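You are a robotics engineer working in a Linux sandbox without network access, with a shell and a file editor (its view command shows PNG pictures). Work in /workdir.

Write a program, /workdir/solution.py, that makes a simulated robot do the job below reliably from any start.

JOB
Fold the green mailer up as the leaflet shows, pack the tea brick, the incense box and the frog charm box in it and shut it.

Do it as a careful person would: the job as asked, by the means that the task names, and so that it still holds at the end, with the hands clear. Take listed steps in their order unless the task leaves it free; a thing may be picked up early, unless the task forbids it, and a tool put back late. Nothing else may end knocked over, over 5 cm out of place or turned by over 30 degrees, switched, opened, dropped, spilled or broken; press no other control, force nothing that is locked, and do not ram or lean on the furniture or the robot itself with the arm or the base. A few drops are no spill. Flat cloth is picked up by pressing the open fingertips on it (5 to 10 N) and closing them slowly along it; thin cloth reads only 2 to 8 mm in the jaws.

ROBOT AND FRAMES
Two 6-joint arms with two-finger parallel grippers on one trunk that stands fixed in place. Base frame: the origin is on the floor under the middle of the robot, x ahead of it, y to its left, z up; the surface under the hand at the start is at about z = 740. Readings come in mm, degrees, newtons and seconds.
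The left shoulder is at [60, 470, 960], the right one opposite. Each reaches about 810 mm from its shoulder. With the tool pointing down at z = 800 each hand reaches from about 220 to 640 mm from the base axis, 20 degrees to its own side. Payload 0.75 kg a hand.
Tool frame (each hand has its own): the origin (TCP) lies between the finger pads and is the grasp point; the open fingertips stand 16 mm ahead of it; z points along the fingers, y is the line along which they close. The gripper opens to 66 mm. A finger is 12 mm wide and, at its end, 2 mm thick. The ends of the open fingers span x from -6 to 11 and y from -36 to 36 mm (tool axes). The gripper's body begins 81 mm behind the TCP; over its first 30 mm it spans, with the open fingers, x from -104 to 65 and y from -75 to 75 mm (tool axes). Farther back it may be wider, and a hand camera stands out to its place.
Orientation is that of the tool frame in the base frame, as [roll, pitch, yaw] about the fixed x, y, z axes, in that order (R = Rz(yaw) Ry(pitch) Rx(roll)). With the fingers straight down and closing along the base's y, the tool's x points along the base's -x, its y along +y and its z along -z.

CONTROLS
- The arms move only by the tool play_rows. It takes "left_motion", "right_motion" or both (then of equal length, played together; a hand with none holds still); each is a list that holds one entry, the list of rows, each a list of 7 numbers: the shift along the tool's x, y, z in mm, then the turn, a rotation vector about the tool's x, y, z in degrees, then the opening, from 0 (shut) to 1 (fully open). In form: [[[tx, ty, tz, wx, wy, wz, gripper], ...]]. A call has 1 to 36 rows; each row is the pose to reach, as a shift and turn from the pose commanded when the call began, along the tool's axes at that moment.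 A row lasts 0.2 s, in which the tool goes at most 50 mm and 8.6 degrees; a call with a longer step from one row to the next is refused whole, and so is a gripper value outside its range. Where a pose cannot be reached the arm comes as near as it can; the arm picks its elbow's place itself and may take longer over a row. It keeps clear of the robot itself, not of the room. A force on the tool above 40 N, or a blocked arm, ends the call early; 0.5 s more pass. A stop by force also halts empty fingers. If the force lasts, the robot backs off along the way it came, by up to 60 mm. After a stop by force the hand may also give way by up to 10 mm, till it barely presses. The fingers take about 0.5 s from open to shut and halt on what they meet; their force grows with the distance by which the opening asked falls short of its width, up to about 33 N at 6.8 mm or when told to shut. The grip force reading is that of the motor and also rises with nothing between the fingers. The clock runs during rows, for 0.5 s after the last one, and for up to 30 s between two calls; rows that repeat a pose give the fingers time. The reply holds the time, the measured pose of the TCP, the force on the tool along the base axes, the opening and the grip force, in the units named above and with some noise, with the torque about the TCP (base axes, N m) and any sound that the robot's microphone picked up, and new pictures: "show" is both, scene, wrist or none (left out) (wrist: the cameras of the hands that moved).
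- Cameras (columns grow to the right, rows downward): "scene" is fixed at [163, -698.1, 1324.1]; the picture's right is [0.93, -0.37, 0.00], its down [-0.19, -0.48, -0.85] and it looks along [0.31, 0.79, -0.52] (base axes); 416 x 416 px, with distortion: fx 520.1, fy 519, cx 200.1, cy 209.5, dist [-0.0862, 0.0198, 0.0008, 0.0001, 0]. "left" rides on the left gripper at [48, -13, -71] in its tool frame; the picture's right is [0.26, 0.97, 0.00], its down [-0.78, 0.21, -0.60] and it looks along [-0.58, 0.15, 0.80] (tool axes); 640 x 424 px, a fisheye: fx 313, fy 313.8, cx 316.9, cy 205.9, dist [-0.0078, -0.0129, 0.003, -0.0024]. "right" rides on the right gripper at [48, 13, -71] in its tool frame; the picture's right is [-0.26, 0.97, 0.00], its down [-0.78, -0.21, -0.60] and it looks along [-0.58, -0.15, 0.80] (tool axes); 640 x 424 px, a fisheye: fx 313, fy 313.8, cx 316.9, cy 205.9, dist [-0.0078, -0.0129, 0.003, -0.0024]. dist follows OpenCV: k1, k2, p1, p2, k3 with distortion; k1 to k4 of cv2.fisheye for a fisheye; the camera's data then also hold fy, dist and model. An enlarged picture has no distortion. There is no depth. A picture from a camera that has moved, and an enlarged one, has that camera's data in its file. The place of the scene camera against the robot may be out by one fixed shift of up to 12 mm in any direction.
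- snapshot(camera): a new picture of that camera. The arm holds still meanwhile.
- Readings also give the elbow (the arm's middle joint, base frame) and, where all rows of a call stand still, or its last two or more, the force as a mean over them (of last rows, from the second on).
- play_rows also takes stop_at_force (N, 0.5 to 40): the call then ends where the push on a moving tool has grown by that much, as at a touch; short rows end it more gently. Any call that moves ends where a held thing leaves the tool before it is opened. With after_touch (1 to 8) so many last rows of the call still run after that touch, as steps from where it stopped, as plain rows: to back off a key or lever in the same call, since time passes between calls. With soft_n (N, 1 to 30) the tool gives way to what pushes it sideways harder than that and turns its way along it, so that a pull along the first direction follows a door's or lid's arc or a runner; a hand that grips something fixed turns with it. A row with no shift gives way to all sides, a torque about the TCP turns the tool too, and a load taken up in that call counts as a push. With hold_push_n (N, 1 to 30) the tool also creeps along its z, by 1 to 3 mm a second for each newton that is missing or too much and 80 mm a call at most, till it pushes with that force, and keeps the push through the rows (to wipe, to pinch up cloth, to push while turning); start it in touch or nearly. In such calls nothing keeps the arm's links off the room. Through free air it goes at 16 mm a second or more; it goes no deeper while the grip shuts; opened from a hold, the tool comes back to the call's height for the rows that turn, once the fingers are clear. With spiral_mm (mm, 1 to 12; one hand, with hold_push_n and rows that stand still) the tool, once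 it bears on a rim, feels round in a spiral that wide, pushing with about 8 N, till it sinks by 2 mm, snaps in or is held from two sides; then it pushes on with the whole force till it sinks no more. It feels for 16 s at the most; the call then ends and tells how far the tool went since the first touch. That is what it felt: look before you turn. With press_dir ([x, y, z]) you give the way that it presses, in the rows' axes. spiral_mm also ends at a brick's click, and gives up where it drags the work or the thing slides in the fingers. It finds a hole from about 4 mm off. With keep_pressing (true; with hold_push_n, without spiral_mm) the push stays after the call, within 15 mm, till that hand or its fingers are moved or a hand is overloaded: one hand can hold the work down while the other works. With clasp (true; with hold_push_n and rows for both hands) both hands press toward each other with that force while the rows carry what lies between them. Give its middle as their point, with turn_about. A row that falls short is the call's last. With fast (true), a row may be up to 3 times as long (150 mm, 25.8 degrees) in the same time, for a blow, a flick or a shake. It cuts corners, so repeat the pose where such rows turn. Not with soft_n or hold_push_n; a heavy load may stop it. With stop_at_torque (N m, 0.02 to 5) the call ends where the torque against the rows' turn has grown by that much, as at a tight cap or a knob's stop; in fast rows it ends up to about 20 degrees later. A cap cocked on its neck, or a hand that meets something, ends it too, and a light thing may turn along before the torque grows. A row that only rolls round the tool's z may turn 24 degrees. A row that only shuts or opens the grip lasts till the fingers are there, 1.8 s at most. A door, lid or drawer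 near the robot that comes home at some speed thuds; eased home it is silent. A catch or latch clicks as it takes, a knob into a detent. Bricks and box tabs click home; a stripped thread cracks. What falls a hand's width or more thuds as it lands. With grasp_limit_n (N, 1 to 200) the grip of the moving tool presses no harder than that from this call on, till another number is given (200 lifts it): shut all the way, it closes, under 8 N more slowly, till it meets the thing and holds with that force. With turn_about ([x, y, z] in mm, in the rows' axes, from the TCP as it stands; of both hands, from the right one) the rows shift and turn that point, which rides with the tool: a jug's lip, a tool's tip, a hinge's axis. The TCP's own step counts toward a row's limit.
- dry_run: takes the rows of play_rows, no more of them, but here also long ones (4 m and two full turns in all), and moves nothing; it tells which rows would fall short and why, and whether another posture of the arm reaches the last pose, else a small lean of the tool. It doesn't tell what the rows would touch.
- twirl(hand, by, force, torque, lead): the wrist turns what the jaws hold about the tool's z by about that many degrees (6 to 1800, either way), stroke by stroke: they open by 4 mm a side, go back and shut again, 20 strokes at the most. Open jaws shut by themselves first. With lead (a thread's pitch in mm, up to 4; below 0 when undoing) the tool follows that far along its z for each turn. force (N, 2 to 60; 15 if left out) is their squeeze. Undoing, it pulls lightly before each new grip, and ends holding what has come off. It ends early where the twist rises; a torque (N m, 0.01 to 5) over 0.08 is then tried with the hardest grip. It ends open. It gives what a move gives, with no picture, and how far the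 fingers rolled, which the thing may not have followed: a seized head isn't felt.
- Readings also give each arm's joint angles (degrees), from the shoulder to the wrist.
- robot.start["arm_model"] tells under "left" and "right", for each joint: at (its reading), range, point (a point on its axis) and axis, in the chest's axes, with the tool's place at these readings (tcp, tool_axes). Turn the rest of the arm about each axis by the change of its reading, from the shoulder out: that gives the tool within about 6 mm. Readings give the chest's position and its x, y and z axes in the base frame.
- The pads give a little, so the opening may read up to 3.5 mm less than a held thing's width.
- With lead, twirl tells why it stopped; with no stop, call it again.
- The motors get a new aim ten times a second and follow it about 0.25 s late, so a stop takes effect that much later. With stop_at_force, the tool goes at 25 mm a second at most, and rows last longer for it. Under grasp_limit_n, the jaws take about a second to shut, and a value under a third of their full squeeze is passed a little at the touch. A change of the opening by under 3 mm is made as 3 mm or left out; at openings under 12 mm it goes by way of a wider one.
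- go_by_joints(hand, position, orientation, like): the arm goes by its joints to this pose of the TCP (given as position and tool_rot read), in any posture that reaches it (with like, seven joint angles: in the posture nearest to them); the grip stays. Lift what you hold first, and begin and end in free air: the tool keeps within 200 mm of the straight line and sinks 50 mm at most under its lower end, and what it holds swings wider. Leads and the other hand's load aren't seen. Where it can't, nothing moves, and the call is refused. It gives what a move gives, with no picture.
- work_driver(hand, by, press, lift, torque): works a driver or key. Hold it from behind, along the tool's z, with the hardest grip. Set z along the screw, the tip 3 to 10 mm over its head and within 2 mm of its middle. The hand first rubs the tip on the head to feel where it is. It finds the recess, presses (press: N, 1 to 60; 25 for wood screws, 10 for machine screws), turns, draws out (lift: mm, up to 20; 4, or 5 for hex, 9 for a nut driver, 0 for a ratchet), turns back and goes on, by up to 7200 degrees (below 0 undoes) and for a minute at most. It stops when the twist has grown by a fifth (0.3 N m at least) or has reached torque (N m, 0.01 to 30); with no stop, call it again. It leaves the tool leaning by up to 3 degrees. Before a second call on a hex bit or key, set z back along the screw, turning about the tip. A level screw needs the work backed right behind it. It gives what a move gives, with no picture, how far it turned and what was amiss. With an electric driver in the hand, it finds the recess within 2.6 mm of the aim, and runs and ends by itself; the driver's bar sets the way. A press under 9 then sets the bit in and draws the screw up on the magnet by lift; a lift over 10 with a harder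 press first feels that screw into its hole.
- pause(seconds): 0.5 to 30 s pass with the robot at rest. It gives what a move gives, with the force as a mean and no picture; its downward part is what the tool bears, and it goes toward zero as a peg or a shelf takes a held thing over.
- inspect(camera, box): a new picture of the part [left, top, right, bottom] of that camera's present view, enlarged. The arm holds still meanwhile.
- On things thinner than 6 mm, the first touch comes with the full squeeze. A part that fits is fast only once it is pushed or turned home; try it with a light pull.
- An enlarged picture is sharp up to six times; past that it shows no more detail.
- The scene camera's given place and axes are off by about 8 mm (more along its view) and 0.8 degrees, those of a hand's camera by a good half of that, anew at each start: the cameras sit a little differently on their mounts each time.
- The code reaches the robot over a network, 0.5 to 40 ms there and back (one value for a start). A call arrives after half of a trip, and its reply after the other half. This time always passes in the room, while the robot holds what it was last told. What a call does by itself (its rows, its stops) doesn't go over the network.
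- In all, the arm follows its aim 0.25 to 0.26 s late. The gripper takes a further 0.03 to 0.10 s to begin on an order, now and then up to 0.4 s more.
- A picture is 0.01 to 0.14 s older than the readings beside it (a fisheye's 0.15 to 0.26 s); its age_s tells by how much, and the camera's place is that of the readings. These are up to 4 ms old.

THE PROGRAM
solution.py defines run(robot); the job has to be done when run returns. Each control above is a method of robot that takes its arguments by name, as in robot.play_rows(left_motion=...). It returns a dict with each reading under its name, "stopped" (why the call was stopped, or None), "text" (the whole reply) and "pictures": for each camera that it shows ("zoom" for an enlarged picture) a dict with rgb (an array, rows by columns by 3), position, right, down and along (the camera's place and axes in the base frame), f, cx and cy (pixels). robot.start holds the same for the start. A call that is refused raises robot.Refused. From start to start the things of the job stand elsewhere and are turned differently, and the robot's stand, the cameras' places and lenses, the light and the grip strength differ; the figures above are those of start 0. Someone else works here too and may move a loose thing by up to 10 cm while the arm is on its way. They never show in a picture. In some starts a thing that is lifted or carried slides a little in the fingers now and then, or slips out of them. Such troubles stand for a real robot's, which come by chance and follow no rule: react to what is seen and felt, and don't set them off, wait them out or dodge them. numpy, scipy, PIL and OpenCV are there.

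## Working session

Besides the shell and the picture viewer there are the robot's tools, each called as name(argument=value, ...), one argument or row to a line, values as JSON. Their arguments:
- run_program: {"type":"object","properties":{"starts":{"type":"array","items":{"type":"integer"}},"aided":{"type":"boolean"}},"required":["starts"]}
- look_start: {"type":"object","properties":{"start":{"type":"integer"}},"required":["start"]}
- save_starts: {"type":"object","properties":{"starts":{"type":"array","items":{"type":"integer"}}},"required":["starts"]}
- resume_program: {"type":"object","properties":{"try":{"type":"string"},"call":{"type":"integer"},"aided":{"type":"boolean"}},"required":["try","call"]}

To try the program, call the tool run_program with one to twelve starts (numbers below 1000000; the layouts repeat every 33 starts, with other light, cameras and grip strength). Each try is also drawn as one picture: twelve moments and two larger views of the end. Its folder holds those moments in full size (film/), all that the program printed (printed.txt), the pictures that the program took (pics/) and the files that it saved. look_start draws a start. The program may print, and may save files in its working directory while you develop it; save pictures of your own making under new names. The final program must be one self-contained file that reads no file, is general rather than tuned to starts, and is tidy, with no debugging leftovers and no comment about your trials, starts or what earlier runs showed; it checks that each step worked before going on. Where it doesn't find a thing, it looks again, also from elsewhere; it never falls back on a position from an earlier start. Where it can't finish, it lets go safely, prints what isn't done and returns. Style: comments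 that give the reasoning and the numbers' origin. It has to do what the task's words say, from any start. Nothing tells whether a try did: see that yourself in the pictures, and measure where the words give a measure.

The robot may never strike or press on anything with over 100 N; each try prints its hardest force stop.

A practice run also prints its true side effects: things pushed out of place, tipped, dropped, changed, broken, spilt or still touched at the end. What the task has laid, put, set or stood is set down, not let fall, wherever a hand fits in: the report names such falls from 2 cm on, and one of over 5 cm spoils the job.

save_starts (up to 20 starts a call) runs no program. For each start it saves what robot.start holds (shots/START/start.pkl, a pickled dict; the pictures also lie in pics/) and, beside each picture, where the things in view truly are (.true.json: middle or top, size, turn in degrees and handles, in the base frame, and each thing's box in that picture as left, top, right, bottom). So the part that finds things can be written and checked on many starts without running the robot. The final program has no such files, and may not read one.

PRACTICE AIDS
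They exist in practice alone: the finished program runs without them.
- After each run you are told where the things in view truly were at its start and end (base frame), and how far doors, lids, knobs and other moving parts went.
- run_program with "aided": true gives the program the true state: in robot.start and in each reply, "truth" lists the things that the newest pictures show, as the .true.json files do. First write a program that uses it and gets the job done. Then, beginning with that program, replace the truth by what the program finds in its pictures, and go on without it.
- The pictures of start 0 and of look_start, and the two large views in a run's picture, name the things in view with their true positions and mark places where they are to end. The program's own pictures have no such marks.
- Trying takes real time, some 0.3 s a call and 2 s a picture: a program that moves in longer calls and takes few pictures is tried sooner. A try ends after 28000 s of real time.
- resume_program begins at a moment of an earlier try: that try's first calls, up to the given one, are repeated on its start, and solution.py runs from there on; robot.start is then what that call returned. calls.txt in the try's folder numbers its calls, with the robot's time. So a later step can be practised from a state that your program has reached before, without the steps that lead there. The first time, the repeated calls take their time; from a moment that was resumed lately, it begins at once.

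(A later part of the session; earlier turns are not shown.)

```bash
cd /workdir; for s in 4 5 21 0 17 27; do echo == $s; grep -v 'press \[' runs/103_start$s/trace.txt | awk '/mark tuck/{f=1} /mark wings/{f=0} f' | sed 's/ at.*| m/ |/' | cut -c1-110; done; grep -v 'press \[' runs/103_start29/trace.txt | awk '$1>=255 && $1<=285' | cut -c1-200
```

```text
== 4
747 == mark tuck t 2075.2
747 # folding the wings 1 stage 0 [0] m 408 -8 -4 
747      choose (90, 0, 70) 25.5
747      choose (90, 0, -33) 17.6
750    front held | 406.1 -2.0 -3.5 0.0 
754    wing | 406.1 -2.1 -3.9 0.0 W+=171
762 # folding the wings 1 stage 1 [1] m 407 -9 -4 lid=-1 W+=92
762 # folding the wings -1 stage 0 [0] m 407 -9 -4 
762      choose (90, 0, 70) 25.2
762      choose (90, 0, -25) 12.0
765    front held | 410.0 -4.5 -3.9 5.0 front=86 back=85 lid=19 W+=120
769    wing | 410.2 -4.1 -5.0 4.0 W-=172
781 # folding the wings -1 stage 1 [1] m 414 -12 -6 front=89 back=89 lid=7 W+=92 W-=95
== 5
702 == mark tuck t 1990.5
702 # folding the wings 1 stage 0 [0] m 404 6 -4 
702      choose (90, 0, 70) 25.1
702      choose (90, 0, -33) 17.6
705    front held | 400.0 2.5 -3.9 0.0 lid=1
709    wing | 399.8 2.2 -3.9 0.0 lid=-1 W+=171
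717 # folding the wings 1 stage 1 [1] m 401 5 -4 W+=94
717 # folding the wings -1 stage 0 [0] m 401 5 -4 
717      choose (90, 0, 70) 25.6
717      choose (90, 0, -25) 12.0
722    front held | 403.3 -1.3 -3.9 4.0 front=86 back=85 lid=16 W+=113
726    wing | 402.9 -0.9 -5.5 3.0 W-=169
742 # folding the wings -1 stage 1 [1] m 405 1 -5 front=89 back=89 lid=5 W+=94 W-=94
== 21
697 == mark tuck t 1988.4
697 # folding the wings 1 stage 0 [0] m 406 2 -1 
697      choose (90, 0, 70) 25.1
697      choose (90, 0, -33) 17.6
702    front held | 402.6 3.6 0.3 0.0 lid=1
706    wing | 403.2 3.1 -0.1 0.0 lid=-1 W+=165
717 # folding the wings 1 stage 1 [1] m 410 -1 2 W+=93
717 # folding the wings -1 stage 0 [0] m 410 -1 2 
717      choose (90, 0, 70) 25.6
717      choose (90, 0, -25) 12.0
720    front held | 408.7 -1.8 1.8 0.0 W+=117
724    wing | 408.7 -1.9 1.7 0.0 W-=172
732 # folding the wings -1 stage 1 [1] m 413 -4 1 W+=93 W-=95
== 0
715 == mark tuck t 2033.8
715 # folding the wings 1 stage 0 [0] m 401 -5 -4 
715      choose (90, 0, 70) 25.1
715      choose (90, 0, -33) 17.0
718    front held | 402.2 -0.7 -3.1 0.0 
722    wing | 402.1 -0.9 -3.3 0.0 lid=-1 W+=169
730 # folding the wings 1 stage 1 [1] m 399 -5 -4 W+=92
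730 # folding the wings -1 stage 0 [0] m 399 -5 -4 
730      choose (90, 0, 70) 25.2
730      choose (90, 0, -25) 12.0
735    front held | 404.0 -2.3 -4.0 6.0 front=85 back=84 lid=21 W+=122
739    wing | 404.1 -1.8 -5.2 5.0 T+=92 I+=88 W-=172
755 # folding the wings -1 stage 1 [1] m 412 -5 -12 front=89 back=89 lid=8 W+=87 W-=94
== 17
661 == mark tuck t 1850.8
661 # folding the wings 1 stage 0 [0] m 402 7 0 
661      choose (90, 0, 70) 25.1
661      choose (90, 0, -33) 17.6
664    front held | 397.3 9.8 1.1 0.0 
668    wing | 397.3 9.7 1.0 0.0 lid=-1 W+=170
676 # folding the wings 1 stage 1 [1] m 400 8 1 back=90 W+=92
676 # folding the wings -1 stage 0 [0] m 400 8 1 
676      choose (90, 0, 70) 25.5
676      choose (90, 0, -25) 12.0
679    front held | 397.4 8.4 0.3 0.0 W+=114
683    wing | 397.2 7.9 0.1 0.0 W-=172
691 # folding the wings -1 stage 1 [1] m 401 5 -1 W+=92 W-=93
== 27
658 == mark tuck t 1852.1
658 # folding the wings 1 stage 0 [0] m 415 3 2 
658 # sliding the mailer into place 1 stage 0 [0] m 415 3 2 
658      slide [ 0. 85. 71.] [ 0.2 -0.4 -0.9]
659      slide [  0. -85.  71.] [ 0.2  0.4 -0.9]
663    slid | 392.7 -2.0 -0.3 0.0 
668 # sliding the mailer into place 1 stage 1 [1] m 399 0 0 
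668      choose (90, 0, 70) 25.1
668      choose (90, 0, -33) 17.5
671    front held | 394.4 -2.2 0.2 0.0 
675    wing | 394.3 -2.5 0.4 0.0 lid=-0 W+=169
683 # folding the wings 1 stage 1 [1] m 401 -0 1 back=90 W+=94
683 # folding the wings -1 stage 0 [0] m 401 -0 1 
683      choose (90, 0, 70) 25.5
683      choose (90, 0, -25) 12.0
686    front held | 396.8 -3.3 0.1 0.0 W+=118
690    wing | 396.6 -3.0 0.2 0.0 W-=171
698 # folding the wings -1 stage 1 [1] m 403 -1 1 W+=94 W-=91
257 # folding the ears in 1 stage 1 [1] m 408 1 3 BE+=91
257 # folding the ears in 1 stage 0 [0] m 408 1 3 
257      choose (210, 0, (40, 25), (0, 15, 35)) 25.9
259      pin [  6. -40.   3.] [-0.   0.6 -0.8] 13.3
271 ! ['stopped in row 36 (right hand): the force on the tool passed its limit at 40 N (the readings are from after the stop); the commanded pose is now the measured one']
273 TROUBLE Trouble('a move was cut short: stopped in row 36 (right hand): the force on the tool passed its limit at 40 N (the readings are from after the stop); the commanded pose is now the measured
```

```bash
cd /workdir; grep -v 'press \[' runs/103_start5/trace.txt | awk '$1>=45 && $1<=90' | cut -c1-200; grep -v 'press \[' runs/103_start14/trace.txt | awk '$1>=40 && $1<=80' | cut -c1-200; for s in 4 5 21 0 14 17 27 29; do echo $s $(grep '#' runs/103_start$s/trace.txt | grep '\[.*[2-9].*\]' | grep -v 'making room' | sed 's/ m .*//' | cut -c1-70); done
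```

```text
47 tie [309.  30.   6.] [1. 3. 0.]
47 == mark cal t 125.2
47 # setting the tea brick aside 1 stage 0 [0] m 310 33 6 
49      aside tea brick [290. 330. 740.] 90.0
49      carry tea brick left 29.8
54    gripped at 161 205 7 miss -0.0 0.4 1.6 F -2 2 -0 gap 45.4 | m 308.9 30.0 5.8 tea 158 201 9 64/0 inc 77 -291 8 8/0 fro -46 -296 8 17/0
55    carried at 13 300 28 miss 0.8 -1.3 -0.9 F 3 -2 -2 gap 45.4 | m 308.7 30.0 5.6 tea 11 297 30 83/0 inc 78 -291 8 8/0 fro -45 -296 8 17/0
59 # setting the tea brick aside 1 stage 1 [1] m 310 33 6 
59 # setting the incense box aside 1 stage 0 [0] m 310 33 6 
60      aside incense box [ 490. -290.  740.] 90.0
60      carry incense box right 29.2
65    gripped at 73 -292 5 miss 1.0 0.5 -0.3 F 2 1 -1 gap 0.0 | m 308.7 29.9 5.6 tea 10 297 8 83/0 inc 106 -209 8 10/0 fro -45 -296 8 17/0
65 TROUBLE Trouble('the incense box is not in the jaws') ['<lambda>:1689', 'set_aside:1565', 'move:1524', 'pick:1507']
76 # setting the incense box aside 1 stage 0 [1] m 310 33 6 
76      aside incense box [ 520. -250.  740.] 45.0
76      carry incense box right 29.7
81    gripped at 101 -210 4 miss -0.7 -0.3 -0.7 F 1 1 -0 gap 35.2 | m 308.7 30.0 5.6 tea 10 297 8 83/0 inc 106 -207 8 10/0 fro -45 -296 8 17/0
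82    carried at 178 -305 28 miss -0.6 -0.2 -1.1 F -2 -0 -2 gap 35.2 | m 308.7 30.0 5.6 tea 10 297 8 83/0 inc 181 -299 31 39/0 fro -45 -296 8 17/0
86 # setting the incense box aside 1 stage 1 [2] m 310 33 6 
86 # setting the frog charm box aside 1 stage 1 [0] m 310 33 6 
89 # sliding the mailer into place 1 stage 0 [0] m 310 33 6 
89      slide [ 40. 115.   4.] [-0.  -0.2 -1. ]
90      slide [  40. -115.    4.] [ 0.   0.4 -0.9]
47 tie [336.  28.   7.] [-11.2  -1.2   0.6]
47 == mark cal t 124.1
47 # setting the tea brick aside 1 stage 1 [0] m 324 30 8 
47 # setting the incense box aside 1 stage 1 [0] m 324 30 8 
47 # setting the frog charm box aside 1 stage 0 [0] m 324 30 8 
49      aside frog charm box [ 490. -310.  740.] 0.0
49      carry frog charm box right 27.4
54    gripped at 30 -341 8 miss 2.0 1.1 3.3 F 0 -0 1 gap 0.0 | m 336.0 28.3 7.1 tea 303 192 8 -63/0 inc 239 -307 8 -22/0 fro 27 -406 8 -20/0
54 TROUBLE Trouble('the frog charm box is not in the jaws') ['<lambda>:1689', 'set_aside:1565', 'move:1524', 'pick:1507']
65 # setting the frog charm box aside 1 stage 0 [1] m 324 31 8 
65      aside frog charm box [ 490. -310.  740.] 0.0
65      carry frog charm box right 25.9
70    gripped at 23 -404 7 miss 0.0 -0.0 1.6 F -2 1 -0 gap 43.0 | m 335.9 28.2 7.1 tea 303 193 8 -63/0 inc 239 -307 8 -22/0 fro 27 -405 9 -20/0
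71    carried at 113 -359 29 miss -0.7 -0.1 -0.4 F 1 0 -0 gap 43.0 | m 335.9 28.2 7.1 tea 303 193 8 -63/0 inc 239 -307 8 -22/0 fro 118 -358 31 -8/0
75 # setting the frog charm box aside 1 stage 1 [2] m 324 31 8 
78 # sliding the mailer into place 1 stage 0 [0] m 324 31 8 
78      slide [ 85. 115.   4.] [-0.1 -0.4 -0.9]
4 71 # sliding the mailer into place 1 stage 1 [2] 198 # sliding the mailer into place 1 stage 1 [2] 462 # raising the side walls and rolling them in 1 stage 3 [1, 1, 2]
5 86 # setting the incense box aside 1 stage 1 [2] 109 # sliding the mailer into place 1 stage 1 [2] 149 # lifting the front wall -1 stage 1 [2] 243 # sliding the mailer into place 1 stage 0 [2] 255 # sliding the mailer into place 1 stage 1 [3]
21 93 # sliding the mailer into place 1 stage 1 [2] 130 # lifting the front wall 1 stage 1 [2] 223 # sliding the mailer into place 1 stage 1 [2]
0 95 # sliding the mailer into place 1 stage 1 [2] 213 # sliding the mailer into place 1 stage 1 [2] 755 # sliding the mailer into place 1 stage 0 [2] 755 # sliding the mailer into place 1 stage 0 [3] 755 # sliding the mailer into place 1 stage 0 [4] 755 # sliding the mailer into place 1 stage 0 [5]
14 75 # setting the frog charm box aside 1 stage 1 [2] 110 # sliding the mailer into place 1 stage 1 [2] 149 # lifting the front wall -1 stage 1 [2] 246 # sliding the mailer into place 1 stage 1 [2]
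17 95 # sliding the mailer into place 1 stage 1 [2] 206 # sliding the mailer into place 1 stage 1 [2]
27 83 # sliding the mailer into place 1 stage 1 [2] 199 # sliding the mailer into place 1 stage 1 [2]
29 123 # lifting the front wall 1 stage 1 [2] 222 # sliding the mailer into place 1 stage 1 [2] 306 # sliding the mailer into place 1 stage 1 [2] 324 # folding the ears in 1 stage 1 [2]
```

```bash
cd /workdir; grep -v 'choose' runs/103_start29/trace.txt | awk '$1>=240 && $1<=325' | cut -c1-170; sed -n 258,274p runs/103_start29/calls.txt | cut -c1-150; cat > /tmp/chk.py <<'E'
import pickle,numpy as np
np.set_printoptions(precision=1,suppress=True,linewidth=200)
L=pickle.load(open('/workdir/runs/103_start29/log.pkl','rb'))
for e in L:
    if 258<=e['n']<=273: print(e['n'],e['control'],e.get('left_position'),e.get('left_wrist_force'),e.get('right_position'),e.get('right_wrist_force'),np.array(e['mailer'][:3]))
E
python3 /tmp/chk.py
```

```text
240      pin [  6. -40.   3.] [ 0.1  0.2 -1. ] 11.9
246      press [-0.  2. 23.]
252    in at 46 55 16 miss -1.3 1.7 -2.8 F -3 2 1 gap 0.0 | oF 0 1 25 | m 409.4 4.6 2.9 0.0 back=68 BE+=172
257 # folding the ears in 1 stage 1 [1] m 408 1 3 BE+=91
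257 # folding the ears in 1 stage 0 [0] m 408 1 3 
259      pin [  6. -40.   3.] [-0.   0.6 -0.8] 13.3
266      press [-2. -2. 25.]
271 ! ['stopped in row 36 (right hand): the force on the tool passed its limit at 40 N (the readings are from after the stop); the commanded pose is now the measured one'
273 TROUBLE Trouble('a move was cut short: stopped in row 36 (right hand): the force on the tool passed its limit at 40 N (the readings are from after the stop); the comm
286 # folding the ears in 1 stage 0 [1] m 437 -2 -13 back=70 FE+=1
286 # sliding the mailer into place 1 stage 0 [0] m 437 -2 -13 
286      slide [  0. 175.   4.] [ 0.  0. -1.]
287      slide [   0. -175.    4.] [ 0.  0. -1.]
291    slid at -77 166 4 miss 2.4 2.5 -0.5 F 10 1 13 gap 0.0 | oF 0 -5 6 | m 408.7 4.0 -3.5 0.0 
296 # sliding the mailer into place 1 stage 0 [1] m 407 0 -4 
296      slide [  0. 175.   4.] [ 0.  0. -1.]
297      slide [   0. -175.    4.] [ 0.  0. -1.]
301    slid at -21 174 4 miss 1.2 0.3 -0.4 F 9 -2 14 gap 0.0 | oF 3 5 10 | m 400.3 3.3 -1.0 0.0 
306 # sliding the mailer into place 1 stage 1 [2] m 399 -0 -1 
306      pin [  6. -40.   3.] [-0.   0.6 -0.8] 13.3
313      press [ 2.  1. 26.]
319    in at -46 54 20 miss 1.8 1.3 1.3 F 1 -0 0 gap 0.0 | oF 1 1 27 | m 400.8 4.4 -0.7 0.0 front=68 FE+=172
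324 # folding the ears in 1 stage 1 [2] m 399 0 -1 FE+=92
324 # folding the ears in -1 stage 0 [0] m 399 0 -1 
258 713.7 s play_rows
259 715.9 s play_rows
260 718.3 s play_rows
261 719.7 s go_by_joints
262 723.7 s play_rows
263 725.6 s play_rows
264 728.0 s play_rows
265 729.5 s play_rows
266 730.9 s play_rows
267 730.9 s snapshot
268 735.9 s play_rows
269 737.4 s go_by_joints
270 740.0 s play_rows
271 747.9 s play_rows
272 748.6 s go_by_joints
273 749.4 s go_by_joints
274 750.8 s play_rows
258 play_rows [360.0, 221.7, 976.8] [1.5, 0.2, -0.7] [415.3, -36.9, 762.3] [-2.1, -2.8, -1.0] [407.9   0.6   2.7]
259 play_rows [360.0, 221.7, 976.9] [0.1, 0.0, 0.6] [410.3, -44.9, 811.4] [1.7, 1.0, -0.3] [407.9   0.6   2.7]
260 play_rows [359.9, 221.6, 977.0] [0.7, -1.0, 0.3] [441.1, 13.8, 873.2] [0.1, 1.2, 0.4] [407.9   0.6   2.7]
261 go_by_joints [359.9, 221.6, 977.0] [-0.5, -0.8, -0.1] [324.2, 86.0, 898.3] [3.0, 5.2, -3.7] [407.9   0.6   2.7]
262 play_rows [359.9, 221.6, 977.1] [0.1, -0.2, -0.3] [425.4, -68.9, 799.2] [1.9, 0.6, -2.0] [407.9   0.6   2.7]
263 play_rows [359.8, 221.6, 977.1] [0.7, 0.0, -0.4] [421.5, -50.0, 769.9] [-1.0, -0.4, -0.3] [407.9   0.6   2.7]
264 play_rows [359.8, 221.6, 977.1] [-0.3, -0.3, 0.2] [422.2, -42.0, 760.9] [-0.8, -0.3, -0.8] [407.9   0.6   2.7]
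265 play_rows [359.8, 221.6, 977.2] [0.7, -0.1, -0.2] [422.4, -42.4, 760.3] [-0.7, 4.1, 17.8] [407.9   0.6   2.7]
266 play_rows [359.8, 221.6, 977.2] [0.0, -0.1, -1.3] [422.4, -42.3, 760.2] [-1.6, -2.4, 25.0] [407.9   0.6   2.7]
267 snapshot None None None None [407.9   0.6   2.7]
268 play_rows [522.5, 346.7, 981.4] [0.5, -0.7, -0.2] [422.5, -42.3, 760.1] [-2.6, -1.8, 27.8] [408.2   1.4   2.7]
269 go_by_joints [425.9, 183.8, 883.0] [0.5, 0.3, 0.1] [422.5, -42.3, 760.1] [-1.6, -0.9, 27.8] [408.2   1.4   2.7]
270 play_rows [305.3, 150.8, 827.1] [2.8, -1.3, 0.3] [422.5, -42.2, 760.1] [-2.6, -2.7, 28.9] [408.2   1.4   2.7]
271 play_rows [358.7, 85.8, 774.5] [2.4, -3.2, -1.4] [429.6, -45.8, 763.3] [1.4, 1.6, -0.1] [408.2   1.4   2.7]
272 go_by_joints [358.8, 86.3, 774.3] [-0.9, 0.1, -0.2] [429.6, -46.0, 763.1] [0.3, 0.5, 0.4] [408.2   1.4   2.7]
273 go_by_joints [358.8, 86.2, 774.4] [-0.7, 0.7, 0.1] [429.2, -46.5, 762.9] [-1.8, -1.6, -0.6] [408.2   1.4   2.7]
```

```bash
cd /workdir/src; python3 - <<'E'
s=open('i_pack.py').read()
a=s.index("    def put_in(")
s=s[:a]+'''    def put_in(self, item, y, height):
        """Sets the item down in the mailer, its long side along x. The fingers are 27 mm thick at the rim, so near a
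        side wall the hand leans away from that, and the item comes down on its inner edge."""
        self.hands_off()
        self.face(1)
        side, end = np.sign(item.at[1]), np.sign(y) * (abs(y) > 25)
        beside = vec(-15, 270 * side, 0)
        if self.carries(item, beside, [0], [self.LEAN])[0] < 16:
            self.report('aside', 'regrip', item.name)
            self.move(item, beside, 0)  # to be gripped anew, the way that the mailer takes it
        arm = self.pick(item, beside, [0], [self.LEAN])
        self.locate()
        at, tilt = vec(4, y, CARD + height), 19 * end * X
        place, up = self.holding(at, 0).turned(at - end * item.size[1] / 2 * Y, tilt), turn(tilt)[:, 2]
        above = place.moved((84 - at[2]) / up[2] * up)
        self.go(arm, self.holding(vec(-15, 170 * side, 40), 0), self.holding(vec(-15, 150 * side, 84), 0),
                above.moved(-9 * X), above, slips=False)
        self.peek_arm(arm, 'over')
        self.go(arm, place.moved(22 * up), speed=10, slips=False)
        self.go(arm, place, speed=4)
        self.peek_arm(arm, 'down')
        self.release(arm, 6 if end else 3.5)
        item.at = self.mailer.origin + self.frame @ vec(4, y, CARD)
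        self.look_inside(item)
        self.peek_arm(arm, 'left')
'''
s=s.replace("        self.go(arm, pose.moved(20 * UP), pose.moved(85 * UP), speed=8)\n","        self.go(arm, *(pose.moved(-height * pose.axes[:, 2]) for height in (20, 85)), speed=8)\n")
open('i_pack.py','w').write(s)
s=open('j_plan.py').read()
a=s.index("    def pack(self)"); b=s.index("    def close_lid")
s=s[:a]+'''    def pack(self):
        """The two long boxes go to the ends of the floor, but leave 13 mm there for the lid's wings. The small one goes
        between them, or else on top of them."""
        self.locate()
        self.find_items()
        faces, first = [], -np.sign(self.items[0].at[1])
        for item, end in zip(self.items, (first, -first, 0)):
            y = end * (66.5 - item.size[1] / 2) if end else np.mean(faces)
            height = 0 if end else 8 if np.ptp(faces) > item.size[1] + 3 else 17
            self.achieve(f'packing the {item.name}', (lambda _: self.put_in(item, y, height), lambda: self.is_inside(item)),
                         look=lambda: None)
            faces.append(self.local(item)[0][1] - end * item.size[1] / 2)
        self.hands_off()

'''+s[b:]
open('j_plan.py','w').write(s)
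s=open('h_shut.py').read()
s=s.replace('''        push, leave = self.ranked(arm, strokes, ['lid', wing])[0]
        self.hold_front(self.sweep(arm, push + leave), 26, 18)
        self.approach(arm, push + leave)
''','''        push, leave = self.prepare(strokes, FAR_RIM[1:], without=['lid', wing], force=16)
''').replace("self.prepare(strokes, [FAR_RIM],","self.prepare(strokes, FAR_RIM,")
open('h_shut.py','w').write(s)
s=open('c_card.py').read()
s=s.replace("FAR_RIM = (10, -85, 70)","FAR_RIM = [(10, -85, 70), (-10, -85, 70), (-25, -85, 70)]")
open('c_card.py','w').write(s)
s=open('g_fold.py').read()
s=s.replace("BASE_POINTS + [(0, -125)], without=['front', 'back', ear])","BASE_POINTS + [(0, -125)], without=['front', 'back', ear], force=19)")
open('g_fold.py','w').write(s)
E
cat dry.py; ./mk.sh t1.py; V=2 L=0 python3 dry.py t1.py 2>&1 | awk '/packing the tea/{f=1} f' | cut -c1-150 | grep -v press
```

```text
# [L=layout] dry.py trial.py : runs a trial without the robot, printing margins per move
import pickle,glob,sys,time,os
open('/workdir/tmp/all%d.py'%os.getpid(),'w').write(src:=''.join(open(f).read() for f in sorted(glob.glob('/workdir/src/[a-s]_*.py'))+['/workdir/src/z_dev.py']+sys.argv[1:2]))
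os.rename('/workdir/tmp/all%d.py'%os.getpid(),'/workdir/tmp/all.py')
exec(compile(src,'/workdir/tmp/all.py','exec'))
LAY=pickle.load(open('/workdir/tmp/lay.pkl','rb')); V=int(os.environ.get('V',1))
class Fake:
    start=pickle.load(open('/workdir/shots/14/start.pkl','rb'))
    class Refused(Exception): pass
class Dry(Dev):
    def __init__(s,L):
        super().__init__(Fake); s.T={}; s.lay=LAY[L]; t=s.lay['green mailer']; s.mailer=Mailer(*t['centre'][:2],wrap(t['yaw']+90)); s.acc={}; s.rows=0
        if 'M' in os.environ: s.mailer=Mailer(*eval(os.environ['M']))
        for a in s.arms.values(): a.goal=a.q=a.sent=s.PARK.copy()
    def call(s,c,**k):
        for a in s.arms.values():
            a.q=a.goal.copy(); a.force=-a.push; a.gap=a.grip*66 or (s.want if k.get('grasp_limit_n')==8 or a.load else 55 if k.get('grasp_limit_n',9)<=3 else 2)
        s.locked|={s.side} if s.own.push[2]<-20 and s.aim(s.own).at[2]>65 and s.fold(('side',1))>85 else set(); s.t+=.5+.2*max([len(v[0]) for n,v in k.items() if n.endswith('motion')]+[0]); s.n+=1
        return {'stopped':None,'text':''}
    def photo(s,a): pass
    def by_joints(s,a,q): a.goal=a.q=a.sent=q.copy()
    def play(s,tr,**o):
        for a,rows in tr.items():
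            ot=s.arms[-a.sign]; O=hand_points(*ot.pose(ot.goal),ot.grip)
            for q,g,_ in rows:
                p,R=a.pose(q); P=hand_points(p,R,g)
                v=[a.ease(q),deck_distance(P),hand_distance(p,R,g,O) if len(tr)==1 else 60,P[-len(BODY_POINTS):,2].min()-TABLE,leaflet_distance(P),np.abs(P[P[:,2]<TABLE+45,1]).max(initial=0)*-1]
                s.acc[a.name]=np.minimum(s.acc.get(a.name,[999]*6),v)
        super().play(tr,**o)
    def say(s,*w):
        if V or w[0] in('TROUBLE',) or str(w[1:2])=="('aside',)": print(*[round(x,1) if isinstance(x,float) else x for x in w])
    def report_stage(s,what,stage,tried):
        if s.acc: s.say('      ease/deck/hand/table/leaf/low y',*[f"{h} {v.round().astype(int)}" for h,v in s.acc.items()]); s.acc={}
        s.say('#',what,s.side,stage,tried,'t',s.t)
    def peek(s,tag=''):
        if V>1: s.report_stage(tag,'','')
    def see_mailer(s,v): pass
    def see_items(s,v): pass
    def mark(s,n): pass
    def look_at(s,i,a): s.want=i.size[1]; s.things[i.name]=i.cloud()
    def drag(s,i): a=i.at; super().drag(i); print('drag',i.name,fm(i.at[:2]-a[:2]))
    def true_item(s,i):
        t=s.lay[i.name]; i.at,i.yaw=vec(*t['centre'][:2],TABLE),t['yaw']; s.things[i.name]=i.cloud()
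    def tie(s): pass
    def survey(s): pass
for L in eval(os.environ.get('L','22')+','):
    t=time.time(); b=Dry(L)
    try: trial(b); r='ok'
    except Trouble as e: b.report_trouble(e); r='FAIL'
    print('layout',L,r,'cpu %.0f'%(time.time()-t),'sim %.0f'%b.t,'calls',b.n,flush=True)
# packing the tea brick -1 0 [0] t 1211.5
     carry tea brick left 25.8
      ease/deck/hand/table/leaf/low y left [  27   36   50   63  153 -327]
# packing the tea brick 1 1 [1] t 1281.0
# packing the incense box 1 0 [0] t 1281.0
     carry incense box right 25.8
      ease/deck/hand/table/leaf/low y right [  27   64   50   62   51 -308] left [ 42  42  50 201 206   0]
# packing the incense box 1 1 [1] t 1350.6
# packing the frog charm box 1 0 [0] t 1350.6
     aside regrip frog charm box
     carry frog charm box None 0
     choose (90, 15) 29.0
drag frog charm box -46 -46
     carry frog charm box right 26.9
     carry frog charm box right 21.4
      ease/deck/hand/table/leaf/low y right [  22   51   50   81   17 -325] left [ 42  42  50 201 206   0]
# packing the frog charm box 1 1 [1] t 1469.4
# folding the tuck flap 1 0 [0] t 1469.4
     choose (0, 0, 30) 29.2
     choose (-90, 0, -46) 6.0
      ease/deck/hand/table/leaf/low y right [  31   91   50   37  175 -198]
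# front held 1   t 1477.3
      ease/deck/hand/table/leaf/low y left [ 19 150  50 157 170   0]
# pinched 1   t 1487.8
      ease/deck/hand/table/leaf/low y left [ 33  64  50  48 170   0]
# rolled 1   t 1491.9
      ease/deck/hand/table/leaf/low y left [ 19  64  50  54 176   0] right [  31   93   50   37  175 -198]
# folding the tuck flap 1 1 [1] t 1513.4
# folding the wings 1 0 [0] t 1513.4
     choose (90, 0, 70) 25.4
     pin [-10. -85.  70.] [ 0.4 -0.  -0.9] 8.6
      ease/deck/hand/table/leaf/low y right [ 45  80  50 124 201   0] left [ 35 179  50  45  40   0]
# wing 1   t 1538.1
      ease/deck/hand/table/leaf/low y left [ 45 176  50  45 109   0] right [ 45  98  50 124 201   0]
# folding the wings 1 1 [1] t 1555.5
# folding the wings -1 0 [0] t 1555.5
     choose (90, 0, 70) 25.4
     pin [-10. -85.  70.] [ 0.   0.6 -0.8] 11.3
      ease/deck/hand/table/leaf/low y left [ 35 132  50  96 162   0] right [ 35 179  50  45  40   0]
# wing -1   t 1578.0
      ease/deck/hand/table/leaf/low y right [ 45 176  50  45 109   0] left [ 35 132  50  96 162   0]
# folding the wings -1 1 [1] t 1593.2
# shutting the lid 1 0 [0] t 1593.2
     choose (-90, 0, 20, -10) 23.9
     pin [ 10. -85.  70.] [ 0.   0.7 -0.7] 10.0
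      ease/deck/hand/table/leaf/low y right [ 16 112  50  83 114   0] left [ 24 117  50 154 172   0]
# carried 1   t 1621.6
      ease/deck/hand/table/leaf/low y left [ 28  82  49 117 210   0]
# entered 1   t 1624.3
      ease/deck/hand/table/leaf/low y left [ 30  87  20 124 202   0]
# down 1   t 1628.6
      ease/deck/hand/table/leaf/low y left [ 45 102  20 131 202   0]
      ease/deck/hand/table/leaf/low y left [ 45 102  20 131 185   0] right [ 16 112  50  83 121   0]
# shutting the lid 1 1 [1] t 1660.1
layout 0 ok cpu 44 sim 1660 calls 495
```

```bash
cat > /tmp/chk.py <<'E'
exec(open('/workdir/dev/ds.py').read())
st=pickle.load(open('/workdir/shots/25/start.pkl','rb'))
class R: start=st
b=Job(R); F={k:90 for k in PANELS if k not in('base','lid','tuck') and k[0]!='wing'}; b.mailer=Mailer(400,0,0,{**F,'lid':0,'tuck':7}); b.face(1)
for item in b.items[:2]:
  for end in(1,-1):
    y=end*(66.5-item.size[1]/2); at,tilt=vec(4,y,CARD),19*end*X
    place,up=b.holding(at,0).turned(at-end*item.size[1]/2*Y,tilt),turn(tilt)[:,2]
    above=place.moved((84-at[2])/up[2]*up); g=(item.size[1]+6)/66
    out=[]
    for p in(place,place.moved(30*up),above,place.moved(-85*place.axes[:,2])):
        out.append([round(hand_distance(*b.to_base(p),g,b.mailer.cloud([k for k in PANELS if k not in ks]))) for ks in([('inner',end)],['front'],['back'],['lid','tuck',('wing',1),('wing',-1)])])
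    ease=[round(b.rehearse(a,[b.holding(vec(-15,270*s,24),0),b.holding(vec(-15,150*s,84),0),above,place,place.moved(-85*place.axes[:,2])])[0]) for s,a in b.arms.items()]
    print(item.name,end,out,ease)
E
python3 /tmp/chk.py
```

```text
tea brick 1 [[7, 5, 28, 4], [21, 15, 34, 4], [50, 50, 41, 0], [50, 36, 50, 20]] [0, 27]
tea brick -1 [[7, 5, 28, 4], [21, 15, 34, 4], [50, 50, 41, 1], [50, 36, 50, 20]] [27, 0]
incense box 1 [[6, 5, 28, 4], [20, 15, 34, 4], [50, 50, 41, 1], [49, 36, 50, 20]] [11, 27]
incense box -1 [[6, 5, 28, 4], [20, 15, 34, 4], [50, 50, 41, 1], [49, 36, 50, 20]] [27, 11]
```

```bash
cd /workdir/src; python3 - <<'E'
s=open('i_pack.py').read()
s=s.replace("turn(tilt)[:, 2]\n","turn(tilt) @ vec(-.07, 0, 1)\n").replace("above.moved(-9 * X), above, slips=False)","above.moved(-5 * X), above, slips=False)")
open('i_pack.py','w').write(s)
E
cat > /workdir/dev/mkds.py <<'E'
# collects the looks of whole runs into tmp/ds_<run>.pkl: views, belief before, truth
exec(open('/workdir/dev/ds.py').read())
for d in sys.argv[1:]:
    L=pickle.load(open(f'/workdir/runs/{d}/log.pkl','rb')); out=[]; T={}; stages={}
    for l in open(f'/workdir/runs/{d}/trace.txt'):
        w=l.split()
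        if len(w)>2 and w[1]=='#': stages[int(w[0])]=' '.join(w[2:]).split(' stage')[0]
    def pic(e):
        (name,p),=e['pictures'].items(); k=1 if name=='left' else -1
        return k,e['arm'][k]['q'],p
    hist=[]
    for i,e in enumerate(L):
        for t in e.get('truth') or []: T[t['name'].replace('green mailer ','')]=dict(t,n=e['n'])
        hist.append(dict(T))
    for i,e in enumerate(L):
        u=e.get('use')
        if not u: continue
        n=u[1] if u[0]=='mailer' else 1
        if n==0: continue
        j=i
        while j+1<len(L) and L[j+1]['control'] in('inspect','snapshot'): j+=1
        out.append(dict(run=d,n=e['n'],use=u,views=[pic(x) for x in L[i-n+1:i+1]],arm=e['arm'],prior=e['mailer'],after=L[min(j+1,len(L)-1)]['mailer'],items=e.get('items'),off=e['off'],side=e['side'],T=hist[j],
                        stage=stages[max([k for k in stages if k<e['n']],default=min(stages))]))
    survey=[pic(e) for e in L[:48] if e['control']=='snapshot']
    pickle.dump(dict(start={k:v for k,v in L[0].items() if k!='pictures'},looks=out,survey=survey,errors={k:a['errors'] for k,a in L[60]['arm'].items()},T0=hist[47]),open(f'/workdir/tmp/ds_{d}.pkl','wb'))
    print(d,len(out),{u:sum(o['use'][0]==u for o in out) for u in('mailer','items','item')})
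E
cd /workdir; python3 dev/mkds.py $(cd runs; ls -d 103_* 088_* 087_*); du -sh tmp
```

```text
087_start10 76 {'mailer': 56, 'items': 6, 'item': 14}
087_start12 44 {'mailer': 36, 'items': 2, 'item': 6}
087_start14 69 {'mailer': 46, 'items': 8, 'item': 15}
087_start19 38 {'mailer': 34, 'items': 2, 'item': 2}
087_start2 71 {'mailer': 55, 'items': 4, 'item': 12}
087_start21 52 {'mailer': 46, 'items': 2, 'item': 4}
087_start25 41 {'mailer': 35, 'items': 2, 'item': 4}
087_start28 67 {'mailer': 45, 'items': 4, 'item': 18}
087_start31 54 {'mailer': 45, 'items': 4, 'item': 5}
087_start4 42 {'mailer': 40, 'items': 2, 'item': 0}
087_start5 47 {'mailer': 38, 'items': 4, 'item': 5}
087_start8 15 {'mailer': 9, 'items': 2, 'item': 4}
088_start12 89 {'mailer': 65, 'items': 8, 'item': 16}
088_start19 41 {'mailer': 37, 'items': 2, 'item': 2}
088_start21 56 {'mailer': 50, 'items': 2, 'item': 4}
088_start25 45 {'mailer': 39, 'items': 2, 'item': 4}
088_start31 83 {'mailer': 61, 'items': 8, 'item': 14}
088_start4 27 {'mailer': 25, 'items': 2, 'item': 0}
088_start5 50 {'mailer': 44, 'items': 2, 'item': 4}
088_start8 80 {'mailer': 60, 'items': 8, 'item': 12}
103_start0 81 {'mailer': 58, 'items': 8, 'item': 15}
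103_start14 89 {'mailer': 61, 'items': 12, 'item': 16}
103_start17 80 {'mailer': 58, 'items': 8, 'item': 14}
103_start21 81 {'mailer': 59, 'items': 8, 'item': 14}
103_start27 78 {'mailer': 60, 'items': 8, 'item': 10}
103_start29 86 {'mailer': 64, 'items': 8, 'item': 14}
103_start4 86 {'mailer': 62, 'items': 12, 'item': 12}
103_start5 85 {'mailer': 60, 'items': 10, 'item': 15}
2.2G	tmp
```

```bash
cat >> /workdir/dev/ds.py <<'E'
def load(run):
    D=pickle.load(open(f'/workdir/tmp/ds_{run}.pkl','rb'))
    class R: start=D['start']
    b=Job(R)
    for k,a in b.arms.items(): a.errors=D['errors'][k]
    return b,D
def restore(b,o):
    for k,a in b.arms.items(): a.__dict__.update(o['arm'][k])
    b.mailer=Mailer(*o['prior']); b.face(o['side'])
    return [(b.arms[k],q,developed(p)) for k,q,p in o['views']]
def wire(pic,m,scale=1,color=(255,0,255)):
    im=cv2.resize(pic['rgb'],None,fx=scale,fy=scale,interpolation=cv2.INTER_CUBIC)
    for name,(A,o) in m.placements().items():
        for u,v in (project(pic,PANEL_EDGES[name][::2,0]@A.T+o)+.5)*scale-.5: cv2.circle(im,(int(u),int(v)),0,color,-1)
    return im
E
cat > /tmp/v.py <<'E'
exec(open('/workdir/dev/ds.py').read())
b,D=load('103_start17')
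looks=[o for o in D['looks'] if o['use'][0]=='mailer']
for i,o in enumerate(looks): print(i,o['n'],len(o['views']),o['stage'][:22],end=' | ')
ims=[]
for i in(3,8,16,24,30,33,41,57):
    o=looks[i]; v=restore(b,o)[0]; ims.append(label(v[2]['rgb'],f"{i} {v[0].name}"))
sheet(ims,3,640)
E
python3 /tmp/v.py
```

```text
0 75 2 setting the frog charm | 1 85 2 sliding the mailer int | 2 95 2 sliding the mailer int | 3 103 2 setting the frog charm | 4 108 1 lifting the front wall | 5 120 1 lifting the front wall | 6 129 1 raising the back wall  | 7 141 1 raising the back wall  | 8 159 1 raising the back wall  | 9 167 1 raising the back wall  | 10 176 1 raising the back wall  | 11 192 2 sliding the mailer int | 12 204 2 sliding the mailer int | 13 211 1 raising the front wall | 14 220 1 raising the front wall | 15 229 1 folding the ears in 1 | 16 235 1 folding the ears in 1 | 17 242 1 folding the ears in 1 | 18 252 1 folding the ears in 1 | 19 262 1 folding the ears in -1 | 20 268 1 folding the ears in -1 | 21 276 1 folding the ears in -1 | 22 286 1 folding the ears in -1 | 23 300 2 sliding the mailer int | 24 306 1 sliding the mailer int | 25 315 1 sliding the mailer int | 26 325 1 raising the side walls | 27 339 1 raising the side walls | 28 349 1 raising the side walls | 29 360 1 raising the side walls | 30 368 2 raising the side walls | 31 374 1 raising the side walls | 32 397 1 raising the side walls | 33 417 2 raising the side walls | 34 423 1 raising the side walls | 35 437 1 raising the side walls | 36 447 1 raising the side walls | 37 458 1 raising the side walls | 38 467 2 raising the side walls | 39 471 1 raising the side walls | 40 494 1 raising the side walls | 41 513 2 raising the side walls | 42 536 1 packing the tea brick  | 43 553 1 making room -1 | 44 573 1 making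 room 1 | 45 595 1 packing the incense bo | 46 609 2 making room 1 | 47 617 2 making room 1 | 48 631 1 packing the frog charm | 49 645 2 packing the frog charm | 50 649 1 folding the tuck flap  | 51 661 2 folding the tuck flap  | 52 665 1 folding the wings 1 | 53 676 2 folding the wings 1 | 54 680 1 folding the wings -1 | 55 691 2 folding the wings -1 | 56 696 1 shutting the lid 1 | 57 716 2 shutting the lid 1 | 
```

View /workdir/tmp/s.png

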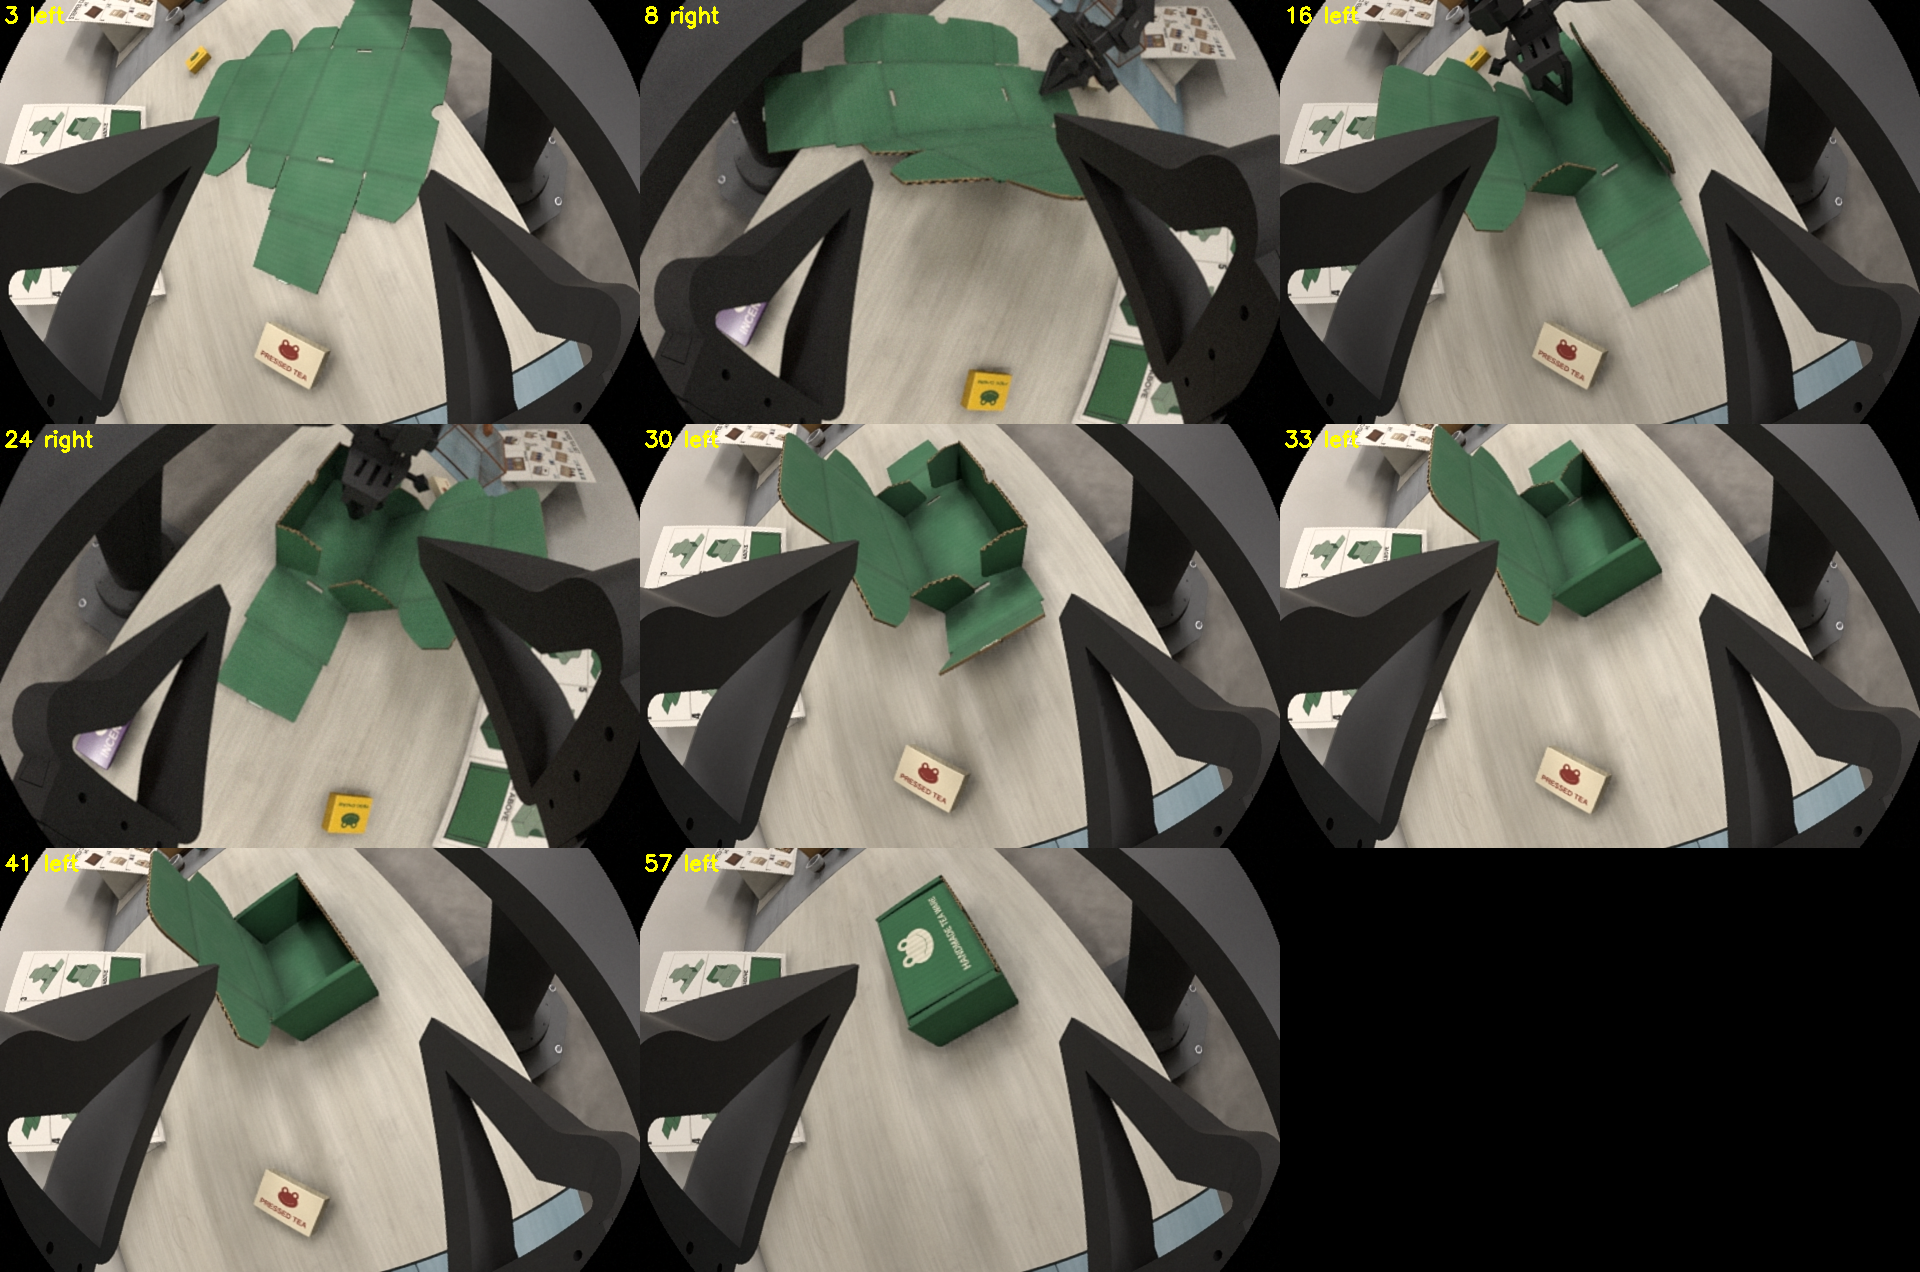

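```bash
cat > /tmp/v.py <<'E'
exec(open('/workdir/dev/ds.py').read())
ims=[]
for run,i,k in(('103_start17',30,1),('103_start29',55,0),('088_start12',20,0)):
    b,D=load(run)
    o=[o for o in D['looks'] if o['use'][0]=='mailer'][i]
    a,q,p=restore(b,o)[k]; p=a.camera(p,q); m=Mailer(*o['after'])
    rgb=cv2.GaussianBlur(p['rgb'].astype(np.float32),(0,0),.7)
    g=np.median(rgb[p['green']>.25],0); t=np.median(rgb[p['bright']>np.percentile(p['bright'],75)],0); w=np.cross(g,t); w/=-w[2]
    print(g,t,w)
    br=rgb@w; c=project(p,m.origin+(0,0,50))[0].astype(int); x0,y0=np.clip(c[0]-160,0,320),np.clip(c[1]-130,0,160)
    crop=lambda im,s=2:im[y0*s:(y0+260)*s,x0*s:(x0+320)*s]
    ims+=[crop(wire(p,m,2)),crop(cv2.resize(np.repeat(np.uint8(np.clip(br*5+40,0,255))[...,None],3,2),None,fx=2,fy=2)),crop(cv2.resize(np.repeat(np.uint8(np.clip(p['green']*200+40,0,255))[...,None],3,2),None,fx=2,fy=2))]
sheet(ims,3,640)
E
python3 /tmp/v.py
```

```text
[64.5 96.1 68.9] [189.3 179.6 162.6] [ 0.5  0.4 -1. ]Traceback (most recent call last):
  File "/tmp/v.py", line 12, in <module>
    ims+=[crop(wire(p,m,2)),crop(cv2.resize(np.repeat(np.uint8(np.clip(br*5+40,0,255))[...,None],3,2),None,fx=2,fy=2)),crop(cv2.resize(np.repeat(np.uint8(np.clip(p['green']*200+40,0,255))[...,None],3,2),None,fx=2,fy=2))]
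               ~~~~^^^^^^^
  File "<string>", line 26, in wire
KeyError: None
```

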